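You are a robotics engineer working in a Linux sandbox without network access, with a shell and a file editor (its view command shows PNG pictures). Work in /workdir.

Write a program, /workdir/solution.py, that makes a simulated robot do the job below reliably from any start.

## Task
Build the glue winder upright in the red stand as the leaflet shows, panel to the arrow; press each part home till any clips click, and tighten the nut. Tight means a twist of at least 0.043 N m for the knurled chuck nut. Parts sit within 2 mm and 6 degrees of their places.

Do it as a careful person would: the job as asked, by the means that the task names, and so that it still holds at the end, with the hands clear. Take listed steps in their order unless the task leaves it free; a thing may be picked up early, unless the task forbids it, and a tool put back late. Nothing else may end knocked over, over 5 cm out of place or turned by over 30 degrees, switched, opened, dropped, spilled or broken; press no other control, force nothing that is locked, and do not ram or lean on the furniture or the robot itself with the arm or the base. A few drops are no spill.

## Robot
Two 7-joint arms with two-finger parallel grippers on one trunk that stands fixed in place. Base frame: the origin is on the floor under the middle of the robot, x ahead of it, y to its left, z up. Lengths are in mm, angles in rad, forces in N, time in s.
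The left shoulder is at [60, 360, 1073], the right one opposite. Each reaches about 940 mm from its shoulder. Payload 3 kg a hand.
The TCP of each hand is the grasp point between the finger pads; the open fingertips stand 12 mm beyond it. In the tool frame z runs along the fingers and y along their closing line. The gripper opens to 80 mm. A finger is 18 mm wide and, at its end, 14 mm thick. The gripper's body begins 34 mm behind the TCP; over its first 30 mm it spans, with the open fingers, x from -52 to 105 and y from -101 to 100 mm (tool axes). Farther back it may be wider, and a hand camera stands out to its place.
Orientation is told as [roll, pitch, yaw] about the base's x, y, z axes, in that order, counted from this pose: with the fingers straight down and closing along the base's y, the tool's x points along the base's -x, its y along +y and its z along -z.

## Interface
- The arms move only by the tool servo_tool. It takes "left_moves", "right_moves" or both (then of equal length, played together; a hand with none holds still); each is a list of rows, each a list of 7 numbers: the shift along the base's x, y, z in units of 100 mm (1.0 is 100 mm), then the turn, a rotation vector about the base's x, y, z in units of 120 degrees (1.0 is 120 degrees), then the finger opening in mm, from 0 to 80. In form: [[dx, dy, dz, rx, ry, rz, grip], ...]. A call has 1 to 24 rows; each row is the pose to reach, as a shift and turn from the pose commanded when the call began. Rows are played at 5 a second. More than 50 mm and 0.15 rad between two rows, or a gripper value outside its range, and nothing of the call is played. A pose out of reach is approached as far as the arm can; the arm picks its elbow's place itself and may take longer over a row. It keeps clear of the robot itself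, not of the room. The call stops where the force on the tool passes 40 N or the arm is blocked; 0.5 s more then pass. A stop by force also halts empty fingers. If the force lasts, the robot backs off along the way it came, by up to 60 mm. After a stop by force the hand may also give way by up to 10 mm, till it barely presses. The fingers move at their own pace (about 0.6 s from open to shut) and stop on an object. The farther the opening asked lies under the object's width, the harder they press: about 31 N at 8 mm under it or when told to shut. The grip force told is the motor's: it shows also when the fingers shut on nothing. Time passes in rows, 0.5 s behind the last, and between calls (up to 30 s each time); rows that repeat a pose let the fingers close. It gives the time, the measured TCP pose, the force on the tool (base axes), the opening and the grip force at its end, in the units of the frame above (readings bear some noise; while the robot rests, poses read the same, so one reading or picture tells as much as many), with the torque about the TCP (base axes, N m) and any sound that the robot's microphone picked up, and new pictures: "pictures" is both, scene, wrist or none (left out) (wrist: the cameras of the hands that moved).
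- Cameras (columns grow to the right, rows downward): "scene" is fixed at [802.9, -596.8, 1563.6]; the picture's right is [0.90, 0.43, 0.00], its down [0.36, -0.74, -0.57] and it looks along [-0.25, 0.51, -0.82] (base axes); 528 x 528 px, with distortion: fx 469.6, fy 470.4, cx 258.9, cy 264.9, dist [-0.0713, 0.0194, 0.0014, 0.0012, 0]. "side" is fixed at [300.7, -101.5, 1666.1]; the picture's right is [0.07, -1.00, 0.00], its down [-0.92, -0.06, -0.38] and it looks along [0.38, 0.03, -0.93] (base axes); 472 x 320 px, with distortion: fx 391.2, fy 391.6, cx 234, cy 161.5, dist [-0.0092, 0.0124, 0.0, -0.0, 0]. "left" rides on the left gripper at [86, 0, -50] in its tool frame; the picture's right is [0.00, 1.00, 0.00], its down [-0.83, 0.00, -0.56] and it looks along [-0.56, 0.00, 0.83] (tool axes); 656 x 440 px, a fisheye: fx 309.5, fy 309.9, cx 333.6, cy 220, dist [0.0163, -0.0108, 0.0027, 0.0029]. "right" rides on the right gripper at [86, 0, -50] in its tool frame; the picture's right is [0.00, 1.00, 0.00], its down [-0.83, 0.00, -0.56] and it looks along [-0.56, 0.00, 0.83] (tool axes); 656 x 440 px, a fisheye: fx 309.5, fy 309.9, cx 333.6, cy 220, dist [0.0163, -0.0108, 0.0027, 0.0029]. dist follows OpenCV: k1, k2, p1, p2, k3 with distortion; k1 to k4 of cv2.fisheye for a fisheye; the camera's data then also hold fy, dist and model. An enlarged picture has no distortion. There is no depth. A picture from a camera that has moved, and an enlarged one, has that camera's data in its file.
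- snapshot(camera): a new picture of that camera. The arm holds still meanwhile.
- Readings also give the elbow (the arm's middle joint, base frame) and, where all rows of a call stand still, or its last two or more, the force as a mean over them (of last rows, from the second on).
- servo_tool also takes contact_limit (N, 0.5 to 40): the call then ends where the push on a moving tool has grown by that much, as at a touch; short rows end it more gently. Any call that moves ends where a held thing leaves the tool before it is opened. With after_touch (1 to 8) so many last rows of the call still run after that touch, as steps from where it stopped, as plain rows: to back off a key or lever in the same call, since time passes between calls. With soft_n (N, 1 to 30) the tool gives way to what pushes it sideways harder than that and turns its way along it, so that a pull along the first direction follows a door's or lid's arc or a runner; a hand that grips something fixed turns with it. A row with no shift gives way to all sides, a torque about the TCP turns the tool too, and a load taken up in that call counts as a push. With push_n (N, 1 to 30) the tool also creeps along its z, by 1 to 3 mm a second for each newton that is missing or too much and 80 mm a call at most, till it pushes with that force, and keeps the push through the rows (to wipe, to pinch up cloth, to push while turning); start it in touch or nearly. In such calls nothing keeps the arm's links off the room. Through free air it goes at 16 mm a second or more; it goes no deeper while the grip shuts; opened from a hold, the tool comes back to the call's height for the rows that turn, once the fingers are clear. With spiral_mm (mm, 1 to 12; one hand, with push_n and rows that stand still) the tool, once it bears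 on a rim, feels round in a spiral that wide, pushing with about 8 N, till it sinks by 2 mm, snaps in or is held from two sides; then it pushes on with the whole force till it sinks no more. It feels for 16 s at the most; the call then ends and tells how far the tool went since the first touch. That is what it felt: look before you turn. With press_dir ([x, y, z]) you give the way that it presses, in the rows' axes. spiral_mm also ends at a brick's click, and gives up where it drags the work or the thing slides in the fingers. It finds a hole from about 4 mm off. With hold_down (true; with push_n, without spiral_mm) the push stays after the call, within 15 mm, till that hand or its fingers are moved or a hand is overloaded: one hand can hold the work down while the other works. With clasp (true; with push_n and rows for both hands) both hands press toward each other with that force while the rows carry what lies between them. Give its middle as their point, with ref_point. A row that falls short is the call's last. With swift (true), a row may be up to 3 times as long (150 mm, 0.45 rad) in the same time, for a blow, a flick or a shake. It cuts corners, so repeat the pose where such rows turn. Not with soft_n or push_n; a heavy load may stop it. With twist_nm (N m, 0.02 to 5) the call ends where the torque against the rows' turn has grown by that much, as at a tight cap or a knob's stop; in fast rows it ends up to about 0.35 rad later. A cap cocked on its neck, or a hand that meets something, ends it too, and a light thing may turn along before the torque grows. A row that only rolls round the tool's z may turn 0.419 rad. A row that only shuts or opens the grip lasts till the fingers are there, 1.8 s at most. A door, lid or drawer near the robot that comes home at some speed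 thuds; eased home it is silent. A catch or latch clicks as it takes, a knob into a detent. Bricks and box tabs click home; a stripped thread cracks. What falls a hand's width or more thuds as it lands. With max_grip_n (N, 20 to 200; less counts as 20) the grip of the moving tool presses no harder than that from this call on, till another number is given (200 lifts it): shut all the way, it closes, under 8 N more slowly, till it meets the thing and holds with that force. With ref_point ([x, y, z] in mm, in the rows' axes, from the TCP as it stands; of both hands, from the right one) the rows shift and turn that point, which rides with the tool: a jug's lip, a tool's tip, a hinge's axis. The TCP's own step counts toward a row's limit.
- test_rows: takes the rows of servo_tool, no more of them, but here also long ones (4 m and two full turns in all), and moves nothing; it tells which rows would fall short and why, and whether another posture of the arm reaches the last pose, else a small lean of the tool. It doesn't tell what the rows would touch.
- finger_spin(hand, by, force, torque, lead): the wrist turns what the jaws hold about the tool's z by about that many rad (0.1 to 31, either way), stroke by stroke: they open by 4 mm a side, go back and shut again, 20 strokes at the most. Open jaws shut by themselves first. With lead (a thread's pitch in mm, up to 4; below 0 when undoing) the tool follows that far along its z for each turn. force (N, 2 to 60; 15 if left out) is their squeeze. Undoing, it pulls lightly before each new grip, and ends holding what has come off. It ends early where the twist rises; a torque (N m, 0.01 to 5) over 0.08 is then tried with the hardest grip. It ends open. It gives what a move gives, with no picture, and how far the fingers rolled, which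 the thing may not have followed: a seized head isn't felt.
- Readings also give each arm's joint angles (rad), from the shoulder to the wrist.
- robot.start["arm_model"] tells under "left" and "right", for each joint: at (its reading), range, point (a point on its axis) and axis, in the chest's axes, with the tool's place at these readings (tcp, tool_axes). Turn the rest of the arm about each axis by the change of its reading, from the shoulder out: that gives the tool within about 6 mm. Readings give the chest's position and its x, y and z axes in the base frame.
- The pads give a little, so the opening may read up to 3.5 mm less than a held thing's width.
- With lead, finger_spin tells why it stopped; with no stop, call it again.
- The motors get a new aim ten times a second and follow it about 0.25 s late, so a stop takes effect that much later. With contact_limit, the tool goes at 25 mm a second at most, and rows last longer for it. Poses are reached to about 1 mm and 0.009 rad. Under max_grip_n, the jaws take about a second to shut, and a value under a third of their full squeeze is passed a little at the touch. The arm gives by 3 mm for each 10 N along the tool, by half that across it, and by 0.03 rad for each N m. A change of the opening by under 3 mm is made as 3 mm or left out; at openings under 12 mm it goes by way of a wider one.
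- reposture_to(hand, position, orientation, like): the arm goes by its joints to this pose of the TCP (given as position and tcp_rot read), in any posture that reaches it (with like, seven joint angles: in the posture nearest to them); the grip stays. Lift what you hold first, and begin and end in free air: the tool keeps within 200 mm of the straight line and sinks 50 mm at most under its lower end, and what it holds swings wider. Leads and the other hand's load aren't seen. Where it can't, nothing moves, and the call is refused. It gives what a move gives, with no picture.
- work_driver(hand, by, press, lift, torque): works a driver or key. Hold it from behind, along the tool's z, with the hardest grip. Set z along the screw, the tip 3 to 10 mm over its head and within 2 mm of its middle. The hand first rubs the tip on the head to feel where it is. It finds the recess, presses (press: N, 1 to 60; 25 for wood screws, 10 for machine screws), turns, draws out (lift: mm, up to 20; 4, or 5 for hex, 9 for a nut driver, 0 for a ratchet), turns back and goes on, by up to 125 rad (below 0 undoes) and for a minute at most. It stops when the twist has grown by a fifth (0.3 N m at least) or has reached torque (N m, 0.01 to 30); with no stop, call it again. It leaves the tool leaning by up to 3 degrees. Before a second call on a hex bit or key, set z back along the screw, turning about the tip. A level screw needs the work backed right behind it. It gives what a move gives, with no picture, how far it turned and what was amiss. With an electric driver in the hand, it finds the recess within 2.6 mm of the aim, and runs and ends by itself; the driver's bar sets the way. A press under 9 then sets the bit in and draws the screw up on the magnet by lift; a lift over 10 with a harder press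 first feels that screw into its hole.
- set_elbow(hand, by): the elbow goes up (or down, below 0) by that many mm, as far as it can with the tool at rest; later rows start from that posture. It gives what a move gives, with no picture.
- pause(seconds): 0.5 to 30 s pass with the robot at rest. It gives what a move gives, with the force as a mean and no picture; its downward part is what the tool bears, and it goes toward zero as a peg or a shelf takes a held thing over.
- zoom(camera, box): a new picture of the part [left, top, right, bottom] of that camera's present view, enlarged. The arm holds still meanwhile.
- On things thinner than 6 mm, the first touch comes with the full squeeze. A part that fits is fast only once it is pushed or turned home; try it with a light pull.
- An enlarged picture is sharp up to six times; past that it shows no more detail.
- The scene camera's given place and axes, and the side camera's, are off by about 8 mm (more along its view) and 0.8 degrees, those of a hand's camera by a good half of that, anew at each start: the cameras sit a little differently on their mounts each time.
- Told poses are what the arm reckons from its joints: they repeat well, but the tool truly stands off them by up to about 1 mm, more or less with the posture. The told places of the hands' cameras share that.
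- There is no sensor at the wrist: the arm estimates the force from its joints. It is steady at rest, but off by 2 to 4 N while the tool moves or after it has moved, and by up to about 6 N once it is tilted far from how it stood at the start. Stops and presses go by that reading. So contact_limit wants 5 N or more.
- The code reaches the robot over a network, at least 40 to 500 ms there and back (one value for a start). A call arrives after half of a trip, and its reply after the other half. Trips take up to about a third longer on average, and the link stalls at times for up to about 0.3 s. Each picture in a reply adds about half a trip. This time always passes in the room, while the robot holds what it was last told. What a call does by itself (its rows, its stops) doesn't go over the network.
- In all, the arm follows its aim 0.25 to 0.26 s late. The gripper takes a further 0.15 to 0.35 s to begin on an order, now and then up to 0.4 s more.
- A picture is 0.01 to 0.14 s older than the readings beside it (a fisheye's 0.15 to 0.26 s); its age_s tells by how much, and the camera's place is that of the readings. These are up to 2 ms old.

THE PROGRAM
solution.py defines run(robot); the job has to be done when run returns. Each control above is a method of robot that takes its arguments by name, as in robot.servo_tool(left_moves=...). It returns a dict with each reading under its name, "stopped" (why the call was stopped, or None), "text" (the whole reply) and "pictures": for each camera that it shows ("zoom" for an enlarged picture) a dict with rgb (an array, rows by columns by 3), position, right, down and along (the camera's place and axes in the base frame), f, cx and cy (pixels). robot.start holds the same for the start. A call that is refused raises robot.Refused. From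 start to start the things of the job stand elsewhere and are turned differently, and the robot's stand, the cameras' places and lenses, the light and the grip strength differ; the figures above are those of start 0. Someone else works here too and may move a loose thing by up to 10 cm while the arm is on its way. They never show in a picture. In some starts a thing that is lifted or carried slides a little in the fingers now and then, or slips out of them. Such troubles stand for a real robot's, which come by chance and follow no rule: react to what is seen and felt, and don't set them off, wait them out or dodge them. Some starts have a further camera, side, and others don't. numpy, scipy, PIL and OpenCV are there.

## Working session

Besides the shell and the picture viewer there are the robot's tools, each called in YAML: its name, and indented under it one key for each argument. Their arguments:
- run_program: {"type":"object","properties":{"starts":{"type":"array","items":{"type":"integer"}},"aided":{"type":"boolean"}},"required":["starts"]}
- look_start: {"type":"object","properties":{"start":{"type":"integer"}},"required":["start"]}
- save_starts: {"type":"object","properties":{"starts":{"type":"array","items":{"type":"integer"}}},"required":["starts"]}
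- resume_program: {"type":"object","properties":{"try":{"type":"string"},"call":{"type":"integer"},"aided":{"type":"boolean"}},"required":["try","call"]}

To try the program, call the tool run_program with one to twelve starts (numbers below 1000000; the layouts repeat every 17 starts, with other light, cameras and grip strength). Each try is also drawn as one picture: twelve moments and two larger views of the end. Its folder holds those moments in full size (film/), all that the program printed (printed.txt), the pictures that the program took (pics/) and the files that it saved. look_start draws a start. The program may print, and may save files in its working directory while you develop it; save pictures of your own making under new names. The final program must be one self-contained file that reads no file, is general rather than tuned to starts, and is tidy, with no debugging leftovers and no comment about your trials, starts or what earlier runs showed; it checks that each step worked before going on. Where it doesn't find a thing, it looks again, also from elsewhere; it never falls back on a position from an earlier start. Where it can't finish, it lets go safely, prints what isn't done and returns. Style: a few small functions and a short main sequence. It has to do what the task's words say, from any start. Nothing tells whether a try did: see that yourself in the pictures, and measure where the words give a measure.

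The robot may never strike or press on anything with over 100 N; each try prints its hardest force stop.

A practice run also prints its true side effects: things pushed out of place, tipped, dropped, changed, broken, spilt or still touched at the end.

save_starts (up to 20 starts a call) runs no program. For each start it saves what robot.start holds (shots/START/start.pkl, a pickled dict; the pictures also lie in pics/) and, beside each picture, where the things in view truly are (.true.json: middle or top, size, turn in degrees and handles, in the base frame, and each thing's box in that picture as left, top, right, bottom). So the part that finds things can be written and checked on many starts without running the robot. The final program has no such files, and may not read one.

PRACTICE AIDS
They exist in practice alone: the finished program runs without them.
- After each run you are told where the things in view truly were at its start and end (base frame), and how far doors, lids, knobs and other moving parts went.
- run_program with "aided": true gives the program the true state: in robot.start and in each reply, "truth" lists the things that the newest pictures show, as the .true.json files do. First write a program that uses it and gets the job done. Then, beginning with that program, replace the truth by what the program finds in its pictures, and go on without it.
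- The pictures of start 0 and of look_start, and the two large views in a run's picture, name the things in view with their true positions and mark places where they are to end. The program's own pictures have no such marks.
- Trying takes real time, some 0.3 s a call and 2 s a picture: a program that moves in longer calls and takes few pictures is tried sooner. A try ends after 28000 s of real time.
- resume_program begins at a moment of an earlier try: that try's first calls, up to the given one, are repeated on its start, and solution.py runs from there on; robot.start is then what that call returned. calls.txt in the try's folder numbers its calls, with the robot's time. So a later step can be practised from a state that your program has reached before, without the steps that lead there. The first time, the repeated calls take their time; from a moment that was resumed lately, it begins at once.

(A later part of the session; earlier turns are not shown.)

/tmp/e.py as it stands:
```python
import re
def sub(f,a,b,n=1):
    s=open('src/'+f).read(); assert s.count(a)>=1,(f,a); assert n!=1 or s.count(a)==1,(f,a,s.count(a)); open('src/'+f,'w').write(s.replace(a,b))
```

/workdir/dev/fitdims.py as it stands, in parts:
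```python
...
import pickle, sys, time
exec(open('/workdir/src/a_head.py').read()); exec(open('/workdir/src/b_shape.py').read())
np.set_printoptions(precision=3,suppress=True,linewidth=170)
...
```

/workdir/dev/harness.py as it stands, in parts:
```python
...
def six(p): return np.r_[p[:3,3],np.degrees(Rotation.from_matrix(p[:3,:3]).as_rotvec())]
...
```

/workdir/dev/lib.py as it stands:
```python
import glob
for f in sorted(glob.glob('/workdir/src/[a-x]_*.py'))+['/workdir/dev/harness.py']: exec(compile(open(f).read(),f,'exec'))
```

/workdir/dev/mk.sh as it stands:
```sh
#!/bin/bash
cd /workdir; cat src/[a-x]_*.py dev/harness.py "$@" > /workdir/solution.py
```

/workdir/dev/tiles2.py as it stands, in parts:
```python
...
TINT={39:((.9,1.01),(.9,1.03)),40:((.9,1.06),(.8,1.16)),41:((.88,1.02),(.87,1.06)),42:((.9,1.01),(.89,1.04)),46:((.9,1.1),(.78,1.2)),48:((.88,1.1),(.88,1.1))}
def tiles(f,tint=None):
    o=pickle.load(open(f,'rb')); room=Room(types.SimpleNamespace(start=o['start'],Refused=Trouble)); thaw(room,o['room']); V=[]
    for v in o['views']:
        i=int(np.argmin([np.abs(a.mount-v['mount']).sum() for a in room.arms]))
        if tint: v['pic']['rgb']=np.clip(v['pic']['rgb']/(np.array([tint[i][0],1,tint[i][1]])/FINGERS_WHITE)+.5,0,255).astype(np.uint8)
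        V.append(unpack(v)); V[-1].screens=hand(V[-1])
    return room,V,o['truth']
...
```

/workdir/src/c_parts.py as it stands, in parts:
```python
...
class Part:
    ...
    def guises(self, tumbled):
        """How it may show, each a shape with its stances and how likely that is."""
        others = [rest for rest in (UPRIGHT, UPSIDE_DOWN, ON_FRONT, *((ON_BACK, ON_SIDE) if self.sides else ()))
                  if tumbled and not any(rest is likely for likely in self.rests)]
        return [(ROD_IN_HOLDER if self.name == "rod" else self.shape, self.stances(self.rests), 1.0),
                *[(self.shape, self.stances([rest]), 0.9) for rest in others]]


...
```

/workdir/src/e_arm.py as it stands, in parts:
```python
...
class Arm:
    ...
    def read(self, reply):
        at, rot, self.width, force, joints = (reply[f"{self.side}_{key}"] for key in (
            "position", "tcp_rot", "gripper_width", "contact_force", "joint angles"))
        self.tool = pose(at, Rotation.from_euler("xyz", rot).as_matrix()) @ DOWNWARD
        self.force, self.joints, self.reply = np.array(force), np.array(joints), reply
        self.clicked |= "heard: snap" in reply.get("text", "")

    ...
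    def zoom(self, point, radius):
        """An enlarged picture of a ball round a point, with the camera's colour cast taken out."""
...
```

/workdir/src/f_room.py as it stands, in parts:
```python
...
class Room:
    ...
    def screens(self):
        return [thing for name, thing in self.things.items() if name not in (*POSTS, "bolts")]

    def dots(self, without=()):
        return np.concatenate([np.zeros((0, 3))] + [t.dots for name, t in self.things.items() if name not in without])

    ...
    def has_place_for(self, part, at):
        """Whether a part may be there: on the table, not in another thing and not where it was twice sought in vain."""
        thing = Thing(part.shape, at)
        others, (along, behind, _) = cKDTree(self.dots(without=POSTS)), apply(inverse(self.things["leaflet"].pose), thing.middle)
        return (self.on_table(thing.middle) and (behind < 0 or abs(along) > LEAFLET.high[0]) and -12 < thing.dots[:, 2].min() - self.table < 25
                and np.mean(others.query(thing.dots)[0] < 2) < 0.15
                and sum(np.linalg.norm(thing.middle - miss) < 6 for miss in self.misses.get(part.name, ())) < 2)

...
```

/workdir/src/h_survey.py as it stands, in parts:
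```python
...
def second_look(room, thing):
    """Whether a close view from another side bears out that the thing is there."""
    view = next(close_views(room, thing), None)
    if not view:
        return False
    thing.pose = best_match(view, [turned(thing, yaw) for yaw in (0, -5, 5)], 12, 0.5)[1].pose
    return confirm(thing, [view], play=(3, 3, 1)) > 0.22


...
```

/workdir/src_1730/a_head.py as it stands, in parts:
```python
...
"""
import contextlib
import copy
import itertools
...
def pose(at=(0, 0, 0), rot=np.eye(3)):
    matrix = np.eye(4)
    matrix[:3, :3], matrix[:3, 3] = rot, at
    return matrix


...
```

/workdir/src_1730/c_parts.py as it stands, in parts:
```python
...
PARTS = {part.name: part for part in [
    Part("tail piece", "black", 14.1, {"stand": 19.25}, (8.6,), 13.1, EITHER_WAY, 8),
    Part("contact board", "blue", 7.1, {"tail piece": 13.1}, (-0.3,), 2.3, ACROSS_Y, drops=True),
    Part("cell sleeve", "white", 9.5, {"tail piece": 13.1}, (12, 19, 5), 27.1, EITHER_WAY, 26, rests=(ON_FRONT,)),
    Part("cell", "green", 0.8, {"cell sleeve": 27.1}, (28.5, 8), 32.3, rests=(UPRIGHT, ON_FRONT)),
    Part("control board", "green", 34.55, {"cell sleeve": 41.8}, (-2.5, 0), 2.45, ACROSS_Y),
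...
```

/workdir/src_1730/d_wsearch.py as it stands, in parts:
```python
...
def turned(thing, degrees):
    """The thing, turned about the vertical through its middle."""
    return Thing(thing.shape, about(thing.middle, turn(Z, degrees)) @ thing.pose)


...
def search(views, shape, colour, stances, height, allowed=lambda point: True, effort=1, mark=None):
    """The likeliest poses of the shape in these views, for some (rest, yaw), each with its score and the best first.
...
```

```bash
cd /workdir; cat dev/tiles.py | head -20; cat > /tmp/t3.py <<'E'
import sys
sys.argv=sys.argv[:1]
exec(open('/workdir/dev/tiles2.py').read().split("if __name__")[0])
for k in (40,46,48):
    f=sorted(glob.glob(f'runs/*_start{k}/tiles.pkl'))[-1]; room,views,T=tiles(f,TINT.get(k))
    for v in views: v.screens+=room.screens()
    part=PARTS['chuck body']; t=T['chuck body']
    shape,st,_=part.guises(False)[0]
    r=search(views,shape,part.colour,st,room.table+4,room.on_table,1,part.mark)
    s,x=r[0]; print(k,s,x.middle-t['centre'],six(x.pose),'axis',x.pose[:3,2],t['yaw'],t['tilt'],room.has_place_for(part,x.pose),x.dots[:,2].min()-room.table)
E
timeout 300 python3 /tmp/t3.py; grep -n -i "chuck" runs/038_start40/log.txt | head -20
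```

```text
import os; os.environ['OPENBLAS_NUM_THREADS']='1'
exec(open('/workdir/dev/lib.py').read()); cv2.setNumThreads(1)
import types
def tiles(f):
    o=pickle.load(open(f,'rb')); room=Room(types.SimpleNamespace(start=o['start'])); thaw(room,o['room'])
    return room,[unpack(v) for v in o['views']],o['truth']
CAL=pickle.load(open('/workdir/dev/cal1.pkl','rb'))
def old(k):
    f=f'runs/010_start{k}/survey.pkl'; o=pickle.load(open(f,'rb')); S=CAL[f,'right'][1]
    def mk(s,d):
        v=unpack(d); v.mount.pose=CAL[f,s][0]; v.screens=hand(v); return v
    room=Room(types.SimpleNamespace(start=o['start'])); room.things['stand']=Thing(STAND,S)
    return room,[mk(s,d) for s,d in o['wide'][1::2]],[mk(s,d) for s,c,d in o['tiles']],{LONG.get(n,n):t for n,t in o['truth'].items()}
def hand(v): return [Thing(FINGER,v.carrier@turn(Z,a)@shift(y=40)) for a in(0,180)]+[Thing(PALM,v.carrier)]
OLD=(18,19,20,21,22,23,24,25,26,29,31,33)
import json
def shot(run,n,side):
    o=pickle.load(open(f'runs/{run}/cp_survey.pkl','rb')); room=Room(types.SimpleNamespace(start=o['start'])); arm=room.arms[side=='right']; nom=arm.mount; thaw(room,o['room'])
    j=json.load(open(f'runs/{run}/pics/{n:03d}_zoom.json')); j['rgb']=cv2.imread(f'runs/{run}/pics/{n:03d}_zoom.png')[...,::-1].copy()
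    cam=pose(j['position'],Rotation.from_matrix(np.transpose([j[k] for k in('right','down','along')])).as_matrix())
40 0.3963450954483154 [-0.5   0.19 -1.76] [ 544.79  -42.73  744.16   38.78 -102.18 -102.58] axis [-0.67  0.74  0.01] -138.0 90 True -1.9197093569931667
46 0.5289021244263349 [ 0.41  0.35 -1.51] [ 714.07 -149.93  751.51   89.85   57.93   46.96] axis [ 0.89 -0.4  -0.22] -24.0 102 True 2.4358665784490086
48 0.2857025917516204 [ 0.49 -0.05 -0.62] [ 585.8  -393.34  747.07   28.23 -110.06 -114.41] axis [-0.46  0.89  0.03] 50.0 116 True 0.1590207721802699
1:missing ['chuck body']
253:chuck body left 90/90 stopover [517.03 -10.67 746.12  52.38 -90.73 -90.73] []
254: measure chuck body True moved [-0.05  0.41 -0.43] 177.5 [544.46 -42.5  745.13 -85.59 -32.82  32.82] low -0.98 vs truth [-0.79  0.45 -0.87] yaw -138.0 tilt 90.0
255:chuck body right 90/-60 last []
256: measure chuck body True moved [ 0.26 -0.51 -0.05] 0.1 [544.74 -43.   745.08 -85.56 -32.91  32.91] low -1.03 vs truth [-0.53 -0.06 -0.92] yaw -138.0 tilt 90.0
257:chuck body right 90/-60 last []
279:SEATED chuck body [ 0.45 -0.51  0.14  0.27  0.74 30.24] 0.48 CLICKED
281:checkpoint chuck body call 504 t None cpu 103 MB 487
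293:  peck chuck body [-0.16 -0.53 15.88  0.1  -0.1  59.94] h -2.82 [-1.1 -0.3 -0.4]
338:  peck chuck body [-0.32  0.51 15.78  0.13 -0.29 90.63] h -2.92 [ 2.2 -1.3  2. ]
```

```bash
cd /workdir; for d in runs/03[4-8]*; do echo $d $(stat -c %y $d/cp_*.pkl 2>/dev/null | cut -c12-19 | sort | sed -n '1p;$p' | tr '\n' ' ') $(tail -1 $d/calls.txt | cut -c1-60); done; free -m; nproc; df -h /workdir | tail -1
python3 - <<'E'
exec(open('/tmp/e.py').read())
sub('h_survey.py','[turned(thing, yaw) for yaw in (0, -5, 5)], 12, 0.5)','[turned(thing, yaw) for yaw in (0, -5, 5, 180, 175, 185)], 12, 0.5)')
sub('a_head.py','import contextlib\n','')
E
grep -n contextlib src/*
```

```text
runs/034_start35 15:01:58 15:05:23 859 1645.9 s zoom
runs/035_start35 15:18:24 15:23:32 816 1594.6 s zoom
runs/036_start35 15:42:46 15:51:51 778 1586.7 s reposture_to
runs/037_start35 16:09:24 16:18:31 766 1568.9 s zoom
runs/038_start39 16:39:08 17:04:42 756 1647.0 s servo_tool
runs/038_start40 16:39:16 17:02:23 712 1557.2 s servo_tool
runs/038_start41 16:38:05 16:39:37 110 230.3 s servo_tool
runs/038_start42 16:38:55 16:53:16 495 1017.3 s servo_tool
runs/038_start46 16:38:47 16:56:49 619 1184.1 s servo_tool
runs/038_start48 16:41:04 16:48:43 409 778.7 s servo_tool
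               total        used        free      shared  buff/cache   available
Mem:            3984         352        3154          13         713        3632
Swap:              0           0           0
2
/dev/vda        252G  7.1G   75G   9% /
```

```bash
cd /workdir; echo "WATCH=5400" > dev/n.py; dev/mk.sh dev/harness2.py dev/n.py dev/w.py; python3 -m py_compile solution.py
```

```text
(no output)
```

run_program:
  starts: [44,45,47,49,50,51]
  aided: true

```text
start 44: the program ran to its end; ended at 300 s after 145 calls; force stops 0; side effects: none; picture: runs/039_start44/film.png
truly, at the start (base frame, mm): tail piece middle [509.0, -210.0, 747.0], turned 49.0 degrees; blue contact board middle [472.0, -131.0, 754.0], turned -44.0 degrees; round cell middle [574.0, -225.0, 757.0], turned 92.0 degrees; green control board middle [510.0, 10.0, 754.0], turned -44.0 degrees; drive motor middle [688.0, 30.0, 751.0], turned -14.0 degrees; gearbox middle [420.0, 19.0, 761.0], turned 6.0 degrees; ball bearing middle [658.0, -269.0, 755.0], turned -43.0 degrees; collet middle [686.0, -41.0, 746.0], turned -83.0 degrees; winding rod middle [790.0, -127.0, 792.0], turned -43.0 degrees; cell sleeve middle [514.0, 150.0, 750.0], turned 176.0 degrees; motor mount middle [601.0, -35.0, 752.0], turned -33.0 degrees; tool housing middle [761.0, -79.0, 757.0], turned -95.0 degrees; nose piece middle [710.0, -316.0, 756.0], turned -43.0 degrees; chuck body middle [611.0, -250.0, 746.0], turned 89.0 degrees; knurled chuck nut middle [627.0, -333.0, 748.0], turned 73.0 degrees; grey parts board middle [515.0, -36.0, 746.0], turned -44.0 degrees
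truly, at the end (base frame, mm): tail piece middle [509.0, -210.0, 747.0], turned 49.0 degrees; blue contact board middle [472.0, -131.0, 754.0], turned -44.0 degrees; round cell middle [574.0, -225.0, 757.0], turned 92.0 degrees; green control board middle [510.0, 10.0, 754.0], turned -44.0 degrees; drive motor middle [688.0, 30.0, 751.0], turned -14.0 degrees; gearbox middle [420.0, 19.0, 761.0], turned 6.0 degrees; ball bearing middle [658.0, -269.0, 755.0], turned -43.0 degrees; winding rod middle [790.0, -127.0, 792.0], turned -43.0 degrees; cell sleeve middle [514.0, 150.0, 750.0], turned 176.0 degrees; motor mount middle [601.0, -35.0, 752.0], turned -33.0 degrees; tool housing middle [761.0, -79.0, 757.0], turned -95.0 degrees; nose piece middle [710.0, -316.0, 756.0], turned -43.0 degrees; chuck body middle [611.0, -250.0, 746.0], turned 89.0 degrees; knurled chuck nut middle [627.0, -333.0, 748.0], turned 73.0 degrees; door middle [475.0, 900.0, 999.0], turned to 0.0 degrees (shut 0.0, open 100.0)
truly, parts that move: door turns from 0 (shut) to 100 (open) degrees: 0 at the start, 0 to 0 on the way, 0 at the end
Stopped: the left camera doesn't show its fingers where they should be. Not done: look the table over, clear round the stand, build the tail piece in, build the contact board in, build the cell sleeve in, build the cell in, build the control board in, build the motor mount in, build the motor in, build the gearbox in, build the bearing in, build the housing in, build the nose piece in, build the chuck body in, build the collet in, build the rod in, build the nut in, tighten the nut, set the rod upright.

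start 45: the program ran to its end; ended at 303 s after 155 calls; force stops 0; side effects: none; picture: runs/039_start45/film.png
truly, at the start (base frame, mm): tail piece middle [457.0, 168.0, 752.0], turned 136.0 degrees; blue contact board middle [468.0, 44.0, 754.0], turned -45.0 degrees; round cell middle [533.0, -134.0, 757.0], turned 113.0 degrees; green control board middle [509.0, 184.0, 754.0], turned -45.0 degrees; drive motor middle [367.0, 55.0, 751.0], turned -52.0 degrees; gearbox middle [542.0, 264.0, 766.0], turned 119.0 degrees; ball bearing middle [609.0, -104.0, 755.0], turned -47.0 degrees; collet middle [554.0, -17.0, 746.0], turned 160.0 degrees; winding rod middle [750.0, 29.0, 792.0], turned -47.0 degrees; cell sleeve middle [688.0, 118.0, 750.0], turned 148.0 degrees; motor mount middle [486.0, 0.0, 750.0], turned -20.0 degrees; tool housing middle [605.0, -47.0, 757.0], turned 164.0 degrees; nose piece middle [657.0, -155.0, 756.0], turned -47.0 degrees; chuck body middle [723.0, 155.0, 746.0], turned -3.0 degrees; knurled chuck nut middle [866.0, 10.0, 748.0], turned -97.0 degrees; grey parts board middle [513.0, 138.0, 746.0], turned -45.0 degrees
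truly, at the end (base frame, mm): tail piece middle [457.0, 168.0, 752.0], turned 136.0 degrees; blue contact board middle [468.0, 44.0, 754.0], turned -45.0 degrees; round cell middle [533.0, -134.0, 757.0], turned 113.0 degrees; green control board middle [509.0, 184.0, 754.0], turned -45.0 degrees; drive motor middle [367.0, 55.0, 751.0], turned -52.0 degrees; gearbox middle [542.0, 264.0, 766.0], turned 119.0 degrees; ball bearing middle [609.0, -104.0, 755.0], turned -47.0 degrees; collet middle [554.0, -17.0, 746.0], turned 160.0 degrees; winding rod middle [750.0, 29.0, 792.0], turned -47.0 degrees; cell sleeve middle [688.0, 118.0, 750.0], turned 148.0 degrees; motor mount middle [486.0, 0.0, 750.0], turned -20.0 degrees; tool housing middle [605.0, -47.0, 757.0], turned 164.0 degrees; nose piece middle [657.0, -155.0, 756.0], turned -47.0 degrees; chuck body middle [723.0, 155.0, 746.0], turned -3.0 degrees; knurled chuck nut middle [866.0, 10.0, 748.0], turned -97.0 degrees; door lever middle [679.0, 837.0, 1021.0], turned to -0.0 degrees (shut 0.0, open 40.0)
truly, parts that move: door lever turns from 0 (shut) to 40 (open) degrees: -0 at the start, -0 to -0 on the way, -0 at the end
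Stopped: the right camera doesn't show its fingers where they should be. Not done: look the table over, clear round the stand, build the tail piece in, build the contact board in, build the cell sleeve in, build the cell in, build the control board in, build the motor mount in, build the motor in, build the gearbox in, build the bearing in, build the housing in, build the nose piece in, build the chuck body in, build the collet in, build the rod in, build the nut in, tighten the nut, set the rod upright.

start 47: the program ran to its end; ended at 1405 s after 678 calls; force stops 0; side effects: none; picture: runs/039_start47/film.png
truly, at the start (base frame, mm): tail piece middle [515.0, 85.0, 752.0], turned -93.0 degrees; blue contact board middle [491.0, 19.0, 754.0], turned -42.0 degrees; round cell middle [515.0, -89.0, 757.0], turned 63.0 degrees; green control board middle [525.0, 161.0, 754.0], turned -42.0 degrees; drive motor middle [585.0, 17.0, 751.0], turned 56.0 degrees; gearbox middle [425.0, -15.0, 761.0], turned 36.0 degrees; ball bearing middle [666.0, -154.0, 755.0], turned -45.0 degrees; winding rod middle [804.0, -17.0, 792.0], turned -45.0 degrees; cell sleeve middle [705.0, 124.0, 750.0], turned 60.0 degrees; motor mount middle [600.0, 233.0, 751.0], turned 35.0 degrees; tool housing middle [621.0, -208.0, 753.0], turned -149.0 degrees; nose piece middle [716.0, -204.0, 756.0], turned -45.0 degrees; chuck body middle [613.0, -71.0, 746.0], turned 96.0 degrees; knurled chuck nut middle [729.0, 81.0, 748.0], turned -45.0 degrees; leaflet middle [861.0, 223.0, 873.0], turned -51.0 degrees; grey parts board middle [531.0, 115.0, 746.0], turned -42.0 degrees
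truly, at the end (base frame, mm): tail piece middle [665.0, 7.0, 761.0], turned -46.0 degrees; blue contact board middle [665.0, 7.0, 763.0], turned -46.0 degrees; round cell middle [665.0, 7.0, 782.0], turned 26.0 degrees; green control board middle [664.0, 7.0, 800.0], turned -46.0 degrees; drive motor middle [665.0, 7.0, 819.0], turned 136.0 degrees; gearbox middle [665.0, 7.0, 845.0], turned -42.0 degrees; ball bearing middle [665.0, 7.0, 844.0], turned -35.0 degrees; winding rod middle [665.0, 7.0, 916.0], turned -33.0 degrees; cell sleeve middle [665.0, 7.0, 785.0], turned -46.0 degrees; motor mount middle [665.0, 7.0, 809.0], turned -46.0 degrees; tool housing middle [665.0, 7.0, 807.0], turned -46.0 degrees; nose piece middle [665.0, 7.0, 853.0], turned -46.0 degrees; chuck body middle [665.0, 7.0, 868.0], turned -120.0 degrees; knurled chuck nut middle [665.0, 7.0, 877.0], turned 146.0 degrees
The glue winder is built and its nut is tight.

start 49: the program ran to its end; ended at 393 s after 223 calls; force stops 7, the hardest at 59 N; side effects: none; picture: runs/039_start49/film.png
truly, at the start (base frame, mm): tail piece middle [547.0, -281.0, 747.0], turned -174.0 degrees; blue contact board middle [433.0, -79.0, 754.0], turned -53.0 degrees; round cell middle [691.0, -21.0, 757.0], turned 144.0 degrees; green control board middle [494.0, 54.0, 754.0], turned -53.0 degrees; drive motor middle [561.0, 32.0, 756.0], turned -110.0 degrees; gearbox middle [483.0, -67.0, 766.0], turned 141.0 degrees; ball bearing middle [648.0, -279.0, 755.0], turned -38.0 degrees; winding rod middle [770.0, -128.0, 792.0], turned -38.0 degrees; cell sleeve middle [502.0, -185.0, 750.0], turned -61.0 degrees; motor mount middle [618.0, -170.0, 747.0], turned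 93.0 degrees; tool housing middle [652.0, -401.0, 753.0], turned -127.0 degrees; nose piece middle [703.0, -323.0, 756.0], turned -38.0 degrees; chuck body middle [566.0, -224.0, 746.0], turned 157.0 degrees; knurled chuck nut middle [697.0, -126.0, 748.0], turned -42.0 degrees; grey parts board middle [491.0, 8.0, 746.0], turned -53.0 degrees; grey parts board middle [737.0, -224.0, 754.0], turned -38.0 degrees
truly, at the end (base frame, mm): tail piece middle [629.0, -99.0, 761.0], turned 135.0 degrees; blue contact board middle [629.0, -99.0, 763.0], turned 135.0 degrees; round cell middle [691.0, -21.0, 757.0], turned 144.0 degrees; green control board middle [494.0, 54.0, 754.0], turned -53.0 degrees; drive motor middle [561.0, 32.0, 756.0], turned -110.0 degrees; gearbox middle [483.0, -67.0, 766.0], turned 141.0 degrees; ball bearing middle [648.0, -279.0, 755.0], turned -38.0 degrees; winding rod middle [770.0, -128.0, 792.0], turned -38.0 degrees; cell sleeve middle [629.0, -99.0, 785.0], turned 135.0 degrees; motor mount middle [618.0, -170.0, 747.0], turned 93.0 degrees; tool housing middle [652.0, -401.0, 753.0], turned -127.0 degrees; nose piece middle [703.0, -323.0, 756.0], turned -38.0 degrees; chuck body middle [566.0, -224.0, 746.0], turned 157.0 degrees; knurled chuck nut middle [697.0, -126.0, 748.0], turned -42.0 degrees
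truly, parts that move: door lever turns from 0 (shut) to 40 (open) degrees: -0 at the start, -0 to -0 on the way, -0 at the end; door turns from 0 (shut) to 100 (open) degrees: 0 at the start, 0 to 0 on the way, 0 at the end
Stopped: the left arm was stopped in row 7 (left hand): the force on the tool passed its limit at 52 N (the readings are from after the stop) (hand on the other arm); the commanded pose is now the measured one. Not done: build the cell in, build the control board in, build the motor mount in, build the motor in, build the gearbox in, build the bearing in, build the housing in, build the nose piece in, build the chuck body in, build the collet in, build the rod in, build the nut in, tighten the nut, set the rod upright.
The hands aren't clear: the left arm was at the end of its reach.

start 50: the program ran to its end; ended at 1311 s after 695 calls; force stops 1, the hardest at 40 N; side effects: none; picture: runs/039_start50/film.png
truly, at the start (base frame, mm): tail piece middle [457.0, -382.0, 747.0], turned 154.0 degrees; blue contact board middle [462.0, -250.0, 754.0], turned -90.0 degrees; round cell middle [545.0, -321.0, 757.0], turned -130.0 degrees; green control board middle [590.0, -180.0, 754.0], turned -90.0 degrees; drive motor middle [658.0, -207.0, 756.0], turned -105.0 degrees; gearbox middle [444.0, -325.0, 761.0], turned 117.0 degrees; ball bearing middle [478.0, -499.0, 755.0], turned -89.0 degrees; collet middle [509.0, -418.0, 746.0], turned -125.0 degrees; winding rod middle [672.0, -497.0, 792.0], turned -89.0 degrees; cell sleeve middle [549.0, -109.0, 750.0], turned -36.0 degrees; motor mount middle [643.0, -152.0, 752.0], turned 39.0 degrees; tool housing middle [640.0, -515.0, 758.0], turned -3.0 degrees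; nose piece middle [479.0, -569.0, 756.0], turned -89.0 degrees; chuck body middle [443.0, -583.0, 748.0], turned -135.0 degrees; knurled chuck nut middle [398.0, -517.0, 748.0], turned 8.0 degrees; grey parts board middle [576.0, -533.0, 754.0], turned -89.0 degrees
truly, at the end (base frame, mm): tail piece middle [575.0, -365.0, 761.0], turned 89.0 degrees; blue contact board middle [575.0, -365.0, 763.0], turned 89.0 degrees; round cell middle [575.0, -365.0, 782.0], turned -147.0 degrees; green control board middle [575.0, -365.0, 800.0], turned 90.0 degrees; drive motor middle [575.0, -365.0, 819.0], turned -92.0 degrees; gearbox middle [575.0, -365.0, 845.0], turned 86.0 degrees; ball bearing middle [575.0, -365.0, 844.0], turned -69.0 degrees; collet middle [575.0, -364.0, 875.0], turned -145.0 degrees; winding rod middle [574.0, -365.0, 916.0], turned -39.0 degrees; cell sleeve middle [575.0, -365.0, 785.0], turned -90.0 degrees; motor mount middle [575.0, -365.0, 809.0], turned -90.0 degrees; tool housing middle [575.0, -365.0, 807.0], turned -91.0 degrees; nose piece middle [575.0, -365.0, 853.0], turned -91.0 degrees; chuck body middle [575.0, -365.0, 868.0], turned -103.0 degrees; knurled chuck nut middle [575.0, -365.0, 877.0], turned 88.0 degrees; grey parts board middle [576.0, -533.0, 754.0], turned -89.0 degrees
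The glue winder is built and its nut is tight.

start 51: the program ran to its end; ended at 1335 s after 741 calls; force stops 0; side effects: none; picture: runs/039_start51/film.png
truly, at the start (base frame, mm): tail piece middle [647.0, 50.0, 752.0], turned -79.0 degrees; blue contact board middle [506.0, -57.0, 754.0], turned -43.0 degrees; round cell middle [392.0, -25.0, 748.0], turned -52.0 degrees; green control board middle [541.0, 84.0, 754.0], turned -43.0 degrees; drive motor middle [582.0, -88.0, 751.0], turned -93.0 degrees; gearbox middle [595.0, -139.0, 761.0], turned -68.0 degrees; ball bearing middle [666.0, -225.0, 755.0], turned -45.0 degrees; winding rod middle [804.0, -88.0, 792.0], turned -45.0 degrees; cell sleeve middle [511.0, -163.0, 750.0], turned -99.0 degrees; motor mount middle [666.0, 112.0, 751.0], turned 6.0 degrees; tool housing middle [763.0, -18.0, 756.0], turned -158.0 degrees; nose piece middle [716.0, -274.0, 756.0], turned -45.0 degrees; chuck body middle [786.0, -365.0, 746.0], turned 10.0 degrees; knurled chuck nut middle [628.0, -276.0, 748.0], turned -78.0 degrees; leaflet middle [843.0, 134.0, 873.0], turned -41.0 degrees; grey parts board middle [547.0, 39.0, 746.0], turned -43.0 degrees
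truly, at the end (base frame, mm): tail piece middle [664.0, -64.0, 761.0], turned -45.0 degrees; blue contact board middle [664.0, -63.0, 763.0], turned -45.0 degrees; round cell middle [664.0, -64.0, 782.0], turned -60.0 degrees; green control board middle [664.0, -64.0, 800.0], turned -45.0 degrees; drive motor middle [664.0, -64.0, 819.0], turned -45.0 degrees; gearbox middle [664.0, -63.0, 845.0], turned -45.0 degrees; ball bearing middle [664.0, -64.0, 844.0], turned 14.0 degrees; winding rod middle [666.0, -61.0, 915.0], turned -52.0 degrees; cell sleeve middle [664.0, -64.0, 785.0], turned 135.0 degrees; motor mount middle [664.0, -64.0, 809.0], turned -45.0 degrees; tool housing middle [664.0, -64.0, 807.0], turned 135.0 degrees; nose piece middle [664.0, -64.0, 853.0], turned -45.0 degrees; chuck body middle [664.0, -63.0, 868.0], turned -86.0 degrees; knurled chuck nut middle [664.0, -63.0, 877.0], turned 113.0 degrees
The glue winder is built and its nut is tight.
```

```bash
cd /workdir; for k in 44 45; do echo == $k; grep -v "^  File\|^    \|^Traceback" runs/039_start$k/log.txt | head -20; ls runs/039_start$k/pics | wc -l; sed -n 1,40p runs/039_start$k/calls.txt | tr '\n' ';'; done; cat dev/v.py
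```

```text
== 44
TROUBLE Traceback (most recent call last):
<run_path>.Trouble: the left camera doesn't show its fingers where they should be

TROUBLE Traceback (most recent call last):
<run_path>.Trouble: the left camera doesn't show its fingers where they should be

TROUBLE Traceback (most recent call last):
<run_path>.Trouble: the left camera doesn't show its fingers where they should be

TROUBLE Traceback (most recent call last):
<run_path>.Trouble: the left camera doesn't show its fingers where they should be

TROUBLE Traceback (most recent call last):
<run_path>.Trouble: the left camera doesn't show its fingers where they should be

TROUBLE Traceback (most recent call last):
<run_path>.Trouble: the left camera doesn't show its fingers where they should be

TRUTH 
checkpoint withdraw call 145 t 300.3 cpu 11 MB 425
116
1 3.1 s servo_tool;2 3.5 s zoom;3 7.4 s servo_tool;4 7.8 s zoom;5 12.0 s servo_tool;6 12.3 s zoom;7 15.7 s servo_tool;8 19.8 s servo_tool;9 20.2 s zoom;10 22.3 s servo_tool;11 22.7 s zoom;12 27.4 s servo_tool;13 27.8 s zoom;14 30.1 s servo_tool;15 30.4 s zoom;16 35.1 s servo_tool;17 38.0 s servo_tool;18 38.4 s zoom;19 40.7 s servo_tool;20 41.1 s zoom;21 43.4 s servo_tool;22 44.5 s servo_tool;23 45.9 s servo_tool;24 47.0 s servo_tool;25 52.1 s servo_tool;26 52.5 s zoom;27 56.5 s servo_tool;28 56.9 s zoom;29 61.1 s servo_tool;30 61.5 s zoom;31 65.7 s servo_tool;32 69.8 s servo_tool;33 70.1 s zoom;34 72.4 s servo_tool;35 72.8 s zoom;36 77.5 s servo_tool;37 78.0 s zoom;38 80.2 s servo_tool;39 80.5 s zoom;40 85.2 s servo_tool;== 45
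TROUBLE Traceback (most recent call last):
<run_path>.Trouble: the right camera doesn't show its fingers where they should be

TROUBLE Traceback (most recent call last):
<run_path>.Trouble: the right camera doesn't show its fingers where they should be

TROUBLE Traceback (most recent call last):
<run_path>.Trouble: the right camera doesn't show its fingers where they should be

TROUBLE Traceback (most recent call last):
<run_path>.Trouble: the right camera doesn't show its fingers where they should be

TROUBLE Traceback (most recent call last):
<run_path>.Trouble: the right camera doesn't show its fingers where they should be

TROUBLE Traceback (most recent call last):
<run_path>.Trouble: the right camera doesn't show its fingers where they should be

TRUTH 
checkpoint withdraw call 155 t 302.9 cpu 13 MB 391
126
1 2.9 s servo_tool;2 3.1 s zoom;3 6.4 s servo_tool;4 6.7 s zoom;5 10.8 s servo_tool;6 11.1 s zoom;7 14.9 s servo_tool;8 18.9 s servo_tool;9 19.1 s zoom;10 21.2 s servo_tool;11 21.5 s zoom;12 26.0 s servo_tool;13 26.2 s zoom;14 28.5 s servo_tool;15 28.8 s zoom;16 33.4 s servo_tool;17 36.2 s servo_tool;18 36.4 s zoom;19 39.1 s servo_tool;20 39.4 s zoom;21 41.1 s servo_tool;22 42.1 s servo_tool;23 43.5 s servo_tool;24 44.4 s servo_tool;25 48.2 s servo_tool;26 48.5 s zoom;27 52.8 s servo_tool;28 53.1 s zoom;29 58.0 s servo_tool;30 58.3 s zoom;31 62.4 s servo_tool;32 62.6 s zoom;33 65.4 s servo_tool;34 65.7 s zoom;35 69.9 s servo_tool;36 74.5 s servo_tool;37 74.8 s zoom;38 76.8 s servo_tool;39 77.2 s zoom;40 81.6 s servo_tool;import sys,cv2,numpy as np,glob
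r=sys.argv[1]; ims=[cv2.imread(glob.glob(f'/workdir/runs/{r}/d{int(n):03d}_*.jpg')[0]) for n in sys.argv[2:]]
im=np.vstack(ims); 
if len(ims)>2: im=cv2.resize(im,None,fx=.75,fy=.75,interpolation=cv2.INTER_AREA)
cv2.imwrite('/tmp/a.jpg',im)
```

```bash
cd /workdir; cut -c1-260 runs/039_start49/log.txt | tail -n +45 | head -120
```

```text
    home_in [-0.2  -0.49  1.97] [-0.1 -2.4 -1.4] None
    home_in [ 0.    0.21 -0.23] [ 0.6 -2.6 -0.9] None
  width 24.6 of 25.0 34.8
 sight 133 moved [-0.14 -0.29 -0.28 -0.06  0.28 -0.08] build [ 0.33  0.5  -0.11] in stand [  0.73  -0.36  45.04  -0.81  -0.31 179.79] last [ 0.65  0.07 21.29  0.14  0.6  -0.86] 0.50
 sight 136 moved [ 0.06 -0.01  0.23 -0.04 -0.05  0.03] build [ 0.03  0.03 -0.11] in stand [ -0.01   0.61  30.26  -0.01  -0.1  179.81] last [ 0.71  0.09 21.29  0.14  0.6  -0.86] 0.50
  peck tail piece [  0.2   -0.44  10.97  -0.04  -0.08 179.92] h -2.13 [-0.5 -3.7  1.1]
   press from 1.47
   press gone [ 0.  -0.1 -0.3] lag [-0.18 -0.4   3.07] [-1.4  1.3  4.6] 24.6 0.5
   press gone [-0.1 -0.1 -0.5] lag [ 0.32 -0.98  5.37] [-0.5  0.1 10.1] 24.6 0.7
   press gone [-0.1 -0.2 -0.8] lag [ 0.71 -1.48  7.57] [-2.   1.5 14.5] 24.6 0.7
   press gone [-0.3 -0.2 -1. ] lag [ 1.12 -2.16  9.87] [-0.9  0.8 17.6] 24.6 0.9
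   # 142 servo_tool heard: snap
   press gone [-0.5  0.2 -1.8] lag [ 1.24 -2.34 11.57] [-1.5  2.7 22.3] 24.6 0.9
 sight 147 moved [ 0.04  0.06  0.05  0.21 -0.12  0.14] build [-0.09  0.03  0.05] in stand [   0.17   -0.36   23.57   -0.18   -0.14 -179.99] last [ 0.69  0.07 21.29  0.14  0.6  -0.86] 0.41
SEATED cell sleeve [  -0.08   -0.46   -0.23   -0.44   -0.69 -179.88] 0.41 CLICKED
TRUTH tail [-0.2 -0.9 20.6]/0 cont [-0.2 -0.9 22.6]/0 cell [-0.2 -0.9 44.6]/0
checkpoint cell sleeve call 147 t None cpu 45 MB 487
cell right 30/0 last []
   # 148 servo_tool left hand out of reach, approached as far as the arm can: row 11 (row 11: the arm would meet the other arm; short by 16.0 mm and 0.0 rad)
TROUBLE Traceback (most recent call last):
  File "solution.py", line 1919, in persist
    return step(room, *arguments)
  File "solution.py", line 1945, in build_in
    move = fetch(room, part)
  File "solution.py", line 1546, in fetch
    move = take(room, part)
  File "solution.py", line 1515, in take
    elif measure(room, move):
         ~~~~~~~^^^^^^^^^^^^
  File "solution.py", line 2062, in m1
    th=room.things[move.grasp.part.name]; was=th.pose.copy(); ok=m0(room,move)
                                                                 ~~^^^^^^^^^^^
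  File "solution.py", line 1438, in measure
    room.park(room.other(arm))
    ~~~~~~~~~^^^^^^^^^^^^^^^^^
  File "solution.py", line 1035, in park
    self.refold_for(arm, arm.home)
    ~~~~~~~~~~~~~~~^^^^^^^^^^^^^^^
  File "solution.py", line 1020, in refold_for
    arm.go(path(arm.aim, arm.high_up(arm.aim), (60, 0), speed=20))
    ~~~~~~^^^^^^^^^^^^^^^^^^^^^^^^^^^^^^^^^^^^^^^^^^^^^^^^^^^^^^^^
  File "solution.py", line 816, in go
    raise Trouble(f"the {self.side} arm was {reason}")
<run_path>.Trouble: the left arm was at the end of its reach

cell right 30/0 last []
   # 153 servo_tool stopped in row 8 (right hand): the force on the tool passed its limit at 59 N (the readings are from after the stop) (hand on the other arm); the commanded pose is now the measured one
TROUBLE Traceback (most recent call last):
  File "solution.py", line 1919, in persist
    return step(room, *arguments)
  File "solution.py", line 1945, in build_in
    move = fetch(room, part)
  File "solution.py", line 1546, in fetch
    move = take(room, part)
  File "solution.py", line 1515, in take
    elif measure(room, move):
         ~~~~~~~^^^^^^^^^^^^
  File "solution.py", line 2062, in m1
    th=room.things[move.grasp.part.name]; was=th.pose.copy(); ok=m0(room,move)
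                                                                 ~~^^^^^^^^^^^
  File "solution.py", line 1438, in measure
    room.park(room.other(arm))
    ~~~~~~~~~^^^^^^^^^^^^^^^^^
  File "solution.py", line 1035, in park
    self.refold_for(arm, arm.home)
    ~~~~~~~~~~~~~~~^^^^^^^^^^^^^^^
  File "solution.py", line 1019, in refold_for
    self.park(self.other(arm), refold=False)
    ~~~~~~~~~^^^^^^^^^^^^^^^^^^^^^^^^^^^^^^^
  File "solution.py", line 1034, in park
    if not self.try_move(arm, arm.home, rest=0) and refold:
           ~~~~~~~~~~~~~^^^^^^^^^^^^^^^^^^^^^^^
  File "solution.py", line 1008, in try_move
    raise Trouble(f"the {arm.side} arm was {arm.reply['stopped']}")
<run_path>.Trouble: the right arm was stopped in row 8 (right hand): the force on the tool passed its limit at 59 N (the readings are from after the stop) (hand on the other arm); the commanded pose is now the measured one

cell right 30/0 last []
   # 158 servo_tool stopped in row 5 (left hand): the force on the tool passed its limit at 54 N (the readings are from after the stop) (hand on the other arm); the commanded pose is now the measured one
TROUBLE Traceback (most recent call last):
  File "solution.py", line 1919, in persist
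    return step(room, *arguments)
  File "solution.py", line 1945, in build_in
    move = fetch(room, part)
  File "solution.py", line 1546, in fetch
    move = take(room, part)
  File "solution.py", line 1515, in take
    elif measure(room, move):
         ~~~~~~~^^^^^^^^^^^^
  File "solution.py", line 2062, in m1
    th=room.things[move.grasp.part.name]; was=th.pose.copy(); ok=m0(room,move)
                                                                 ~~^^^^^^^^^^^
  File "solution.py", line 1438, in measure
    room.park(room.other(arm))
    ~~~~~~~~~^^^^^^^^^^^^^^^^^
  File "solution.py", line 1035, in park
    self.refold_for(arm, arm.home)
    ~~~~~~~~~~~~~~~^^^^^^^^^^^^^^^
  File "solution.py", line 1020, in refold_for
    arm.go(path(arm.aim, arm.high_up(arm.aim), (60, 0), speed=20))
    ~~~~~~^^^^^^^^^^^^^^^^^^^^^^^^^^^^^^^^^^^^^^^^^^^^^^^^^^^^^^^^
  File "solution.py", line 816, in go
    raise Trouble(f"the {self.side} arm was {reason}")
<run_path>.Trouble: the left arm was stopped in row 5 (left hand): the force on the tool passed its limit at 54 N (the readings are from after the stop) (hand on the other arm); the commanded pose is now the measured one

cell right 30/0 last []
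   # 163 servo_tool stopped in row 4 (left hand): the force on the tool passed its limit at 54 N (the readings are from after the stop) (hand on the other arm); the commanded pose is now the measured one
TROUBLE Traceback (most recent call last):
  File "solution.py", line 1919, in persist
    return step(room, *arguments)
  File "solution.py", line 1945, in build_in
    move = fetch(room, part)
  File "solution.py", line 1546, in fetch
    move = take(room, part)
  File "solution.py", line 1515, in take
    elif measure(room, move):
         ~~~~~~~^^^^^^^^^^^^
  File "solution.py", line 2062, in m1
    th=room.things[move.grasp.part.name]; was=th.pose.copy(); ok=m0(room,move)
                                                                 ~~^^^^^^^^^^^
  File "solution.py", line 1438, in measure
```

```bash
cd /workdir; for k in 47 50 51; do echo == $k; grep -E "missing|WRONG|TROUBLE|Trouble|SEATED|NO WAY|rod stands|stopped|Refused" runs/039_start$k/log.txt | cut -c1-200; grep TRUTH runs/039_start$k/log.txt | tail -3; done
```

```text
== 47
missing []
SEATED tail piece [  -0.01   -0.05    0.06    0.12    0.02 -179.8 ] 0.58 
SEATED contact board [   0.31   -0.3    -0.14   -0.48    0.91 -179.89] 0.46 
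SEATED cell sleeve [-0.32 -0.03  0.03  0.22  0.35  0.07] 0.48 CLICKED
SEATED cell [-0.21 -0.05  0.11  0.08 -0.27 -5.63] 0.49 
SEATED control board [  -0.37   -0.25   -0.01    0.34   -0.4  -179.96] 0.69 
SEATED motor mount [-0.21 -0.19  0.23 -0.58  0.28 -0.17] 0.62 CLICKED
SEATED motor [ -0.25   0.02   0.09   0.31  -1.13 179.88] 0.54 
SEATED gearbox [-0.4   0.24  0.1  -0.1   0.22 -0.79] 0.61 
SEATED bearing [-0.2  -0.25 -0.27 -0.35 -0.13 31.06] 0.60 
SEATED housing [ 0.12  0.82  0.09  0.32 -0.05  0.05] 0.67 CLICKED
SEATED nose piece [   0.05   -0.34    0.64    0.37    0.45 -179.77] 0.45 CLICKED
SEATED chuck body [ 0.67 -0.02  0.4  -0.98  0.15 28.37] 0.54 CLICKED
SEATED collet [ 0.09 -0.53  0.18 -1.19  2.28 59.85] 0.43 
SEATED rod [ 3.24  1.12  0.29 -4.38  1.52 30.76] 0.44 
SEATED rod [-0.99 -1.26  0.25 -5.28  5.03 30.5 ] 0.45 
SEATED nut [  -0.19   -0.09   -0.29   -1.37    4.17 -117.73] 0.40 
SEATED nut [-0.03 -0.66  0.12  1.7   1.5  44.65] 0.51 
SEATED nut [-0.12  0.01 -2.24  1.22  0.91 43.03] 0.64 
  rod stands [664.57   7.28 868.38   0.36   5.02  -0.16]
  rod stands [665.9    7.05 868.32  -0.12   0.17  -0.6 ]
TRUTH coll [ -0.3  -0.4 134.7]/3 rod [  1.7   1.7 174.7]/5 nut [ -0.3  -0.4 136.7]/0
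TRUTH coll [ -0.5  -0.3 134.8]/0 rod [ -0.6  -0.3 175.8]/0 nut [ -0.5  -0.3 136.8]/0
TRUTH coll [ -0.5  -0.3 134.8]/0 rod [ -0.6  -0.3 175.8]/0 nut [ -0.5  -0.3 136.8]/0
== 50
missing []
SEATED tail piece [   0.24    0.      0.05   -0.13   -0.09 -179.48] 0.58 
SEATED contact board [ 0.44  0.12 -0.36 -1.14  7.47  0.1 ] 0.32 
SEATED contact board [ 0.34  0.38 -0.01  0.07  0.35  0.32] 0.35 
SEATED cell sleeve [-0.11  0.05 -0.06  0.05  0.16  0.45] 0.53 CLICKED
SEATED cell [-0.    0.02  0.1  -0.67  0.   64.69] 0.47 
SEATED control board [-0.53  0.27  0.05 -0.16  0.04  0.03] 0.65 
SEATED motor mount [-0.39 -0.19  0.32 -0.61  0.5   0.09] 0.64 CLICKED
SEATED motor [   0.3    -0.18    0.04    0.58    1.4  -179.86] 0.61 
SEATED gearbox [ -0.39  -0.49   0.08   0.37   0.2  179.57] 0.52 
SEATED bearing [ -0.18   0.24  -0.3   -0.05  -0.56 -90.18] 0.51 
SEATED housing [-0.15 -0.11  0.3  -0.2   0.1  -0.26] 0.54 CLICKED
SEATED nose piece [  -0.     -0.21    0.84   -0.38   -0.37 -179.97] 0.60 CLICKED
   # 483 servo_tool stopped in row 3 (right hand): the force on the tool changed by as much as was asked; the commanded pose now lies on the row's line, as far along as the tool got
   # 501 servo_tool stopped in row 2 (right hand): the force on the tool passed its limit at 40 N (the readings are from after the stop); the commanded pose is now the measured one
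SEATED chuck body [-0.06  0.37  1.63  0.82  0.2  61.01] 0.48 
SEATED chuck body [ 0.    0.23  0.54  0.12 -0.17 62.19] 0.45 CLICKED
SEATED collet [   0.18   -0.13    0.12   -1.59   -0.8  -119.59] 0.41 
SEATED rod [  0.05   0.2   -0.2   -1.12   1.61 121.54] 0.50 
SEATED nut [   0.1     0.02   -0.01    0.31    0.35 -178.54] 0.55 
SEATED nut [ 0.23  0.13  0.01  0.05 -0.35 90.73] 0.59 
SEATED nut [ 0.33  0.01 -2.36  0.2  -0.43 89.22] 0.60 
  rod stands [ 574.2  -364.24  868.28    5.41   -1.73    0.48]
  rod stands [ 574.18 -365.46  868.8     0.08   -0.72    1.43]
TRUTH coll [ -1.1   0.9 135.5]/3 rod [  2.   -1.1 176.5]/5 nut [ -1.1   0.9 137.5]/0
TRUTH coll [ -2.3   0.2 135. ]/0 rod [ -1.3  -0.9 176. ]/1 nut [ -1.3   0.2 137. ]/0
TRUTH coll [ -2.3   0.2 135. ]/0 rod [ -1.3  -0.9 176. ]/1 nut [ -1.3   0.2 137. ]/0
== 51
missing []
SEATED tail piece [   0.06    0.03    0.08   -0.17    0.04 -179.47] 0.56 
SEATED contact board [   0.11   -0.1    -0.03   -0.36    0.09 -179.82] 0.53 
SEATED cell sleeve [   0.11   -0.51    0.04    0.07   -0.89 -179.86] 0.43 CLICKED
SEATED cell [  -0.07   -0.36    0.01    0.1     0.5  -121.09] 0.62 
SEATED control board [ -0.3   -0.22  -0.02  -0.32   0.61 179.57] 0.65 
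   # 245 servo_tool stopped in row 8 (left hand): the force on the tool changed by as much as was asked; the commanded pose now lies on the row's line, as far along as the tool got
TROUBLE Traceback (most recent call last):
    raise Trouble(f"something is in the way of the {arm.side} hand")
<run_path>.Trouble: something is in the way of the left hand
SEATED motor mount [-0.11  0.07  0.14 -0.54  0.14  0.06] 0.69 CLICKED
SEATED motor [   0.07   -0.27    0.01    0.4    -0.35 -179.53] 0.59 
SEATED gearbox [  -0.45   -0.1    -0.04   -0.08   -0.06 -178.89] 0.56 
SEATED bearing [-0.01  0.47 -0.45  0.47  0.21 90.53] 0.51 
SEATED housing [-0.41 -0.44  0.12  0.24  0.21 -0.11] 0.55 CLICKED
SEATED nose piece [  0.     0.01   0.7    0.04  -0.02 179.78] 0.59 CLICKED
   # 468 servo_tool stopped in row 3 (right hand): the force on the tool changed by as much as was asked; the commanded pose now lies on the row's line, as far along as the tool got
SEATED chuck body [ 0.84 -0.41  0.36 -0.5  -0.66 31.01] 0.53 CLICKED
SEATED collet [-0.68 -0.01  0.17  1.35  2.75 89.98] 0.44 
SEATED rod [ 0.26  0.14  2.81 -0.43  5.08 29.75] 0.59 
SEATED rod [-0.98  3.21 -1.71  2.91  6.34 29.38] 0.38 
SEATED rod [-1.02  3.33 -1.62  3.27  6.69 28.38] 0.38 
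TROUBLE Traceback (most recent call last):
    raise Trouble(f"the {part.name} isn't in its place")
<run_path>.Trouble: the rod isn't in its place
SEATED rod [-1.14 -0.09  0.41 -0.31  7.13  0.65] 0.53 
SEATED nut [  -0.     -0.12    0.09   -0.84    0.58 -122.08] 0.59 
SEATED nut [-0.25 -0.12  0.24 -2.72  2.99 44.08] 0.48 
SEATED nut [ 0.39  0.96 -2.18 -3.79  2.55 45.01] 0.42 
  rod stands [667.28 -59.99 868.18  -2.21   0.4    0.08]
  rod stands [665.95 -59.35 868.17  -0.73   0.55   0.23]
TRUTH coll [  2.6  -0.1 134.7]/4 rod [  2.    4.7 174.7]/6 nut [  1.9   0.6 136.7]/1
TRUTH coll [  0.1  -1.7 134.2]/3 rod [  0.9   1.8 174.3]/5 nut [  0.9  -1.  136.2]/0
TRUTH coll [  0.1  -1.7 134.2]/3 rod [  0.9   1.8 174.3]/5 nut [  0.9  -1.  136.2]/0
```

```bash
cd /workdir; ls runs/039_start44/pics | head -24 | tr '\n' ' '; python3 - <<'E'
import cv2,numpy as np,glob
ims=[]
for k in (44,45):
    fs=sorted(glob.glob(f'runs/039_start{k}/pics/*zoom.png'))
    ims.append(np.hstack([cv2.resize(cv2.imread(fs[i]),(500,500)) for i in (4,6,8)]))
cv2.imwrite('/tmp/a.jpg',np.vstack(ims))
E
```

```text
000_left.json 000_left.png 000_right.json 000_right.png 000_scene.json 000_scene.png 000_side.json 000_side.png 002_zoom.json 002_zoom.png 005_zoom.json 005_zoom.png 007_zoom.json 007_zoom.png 011_zoom.json 011_zoom.png 014_zoom.json 014_zoom.png 017_zoom.json 017_zoom.png 019_zoom.json 019_zoom.png 023_zoom.json 023_zoom.png 
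```

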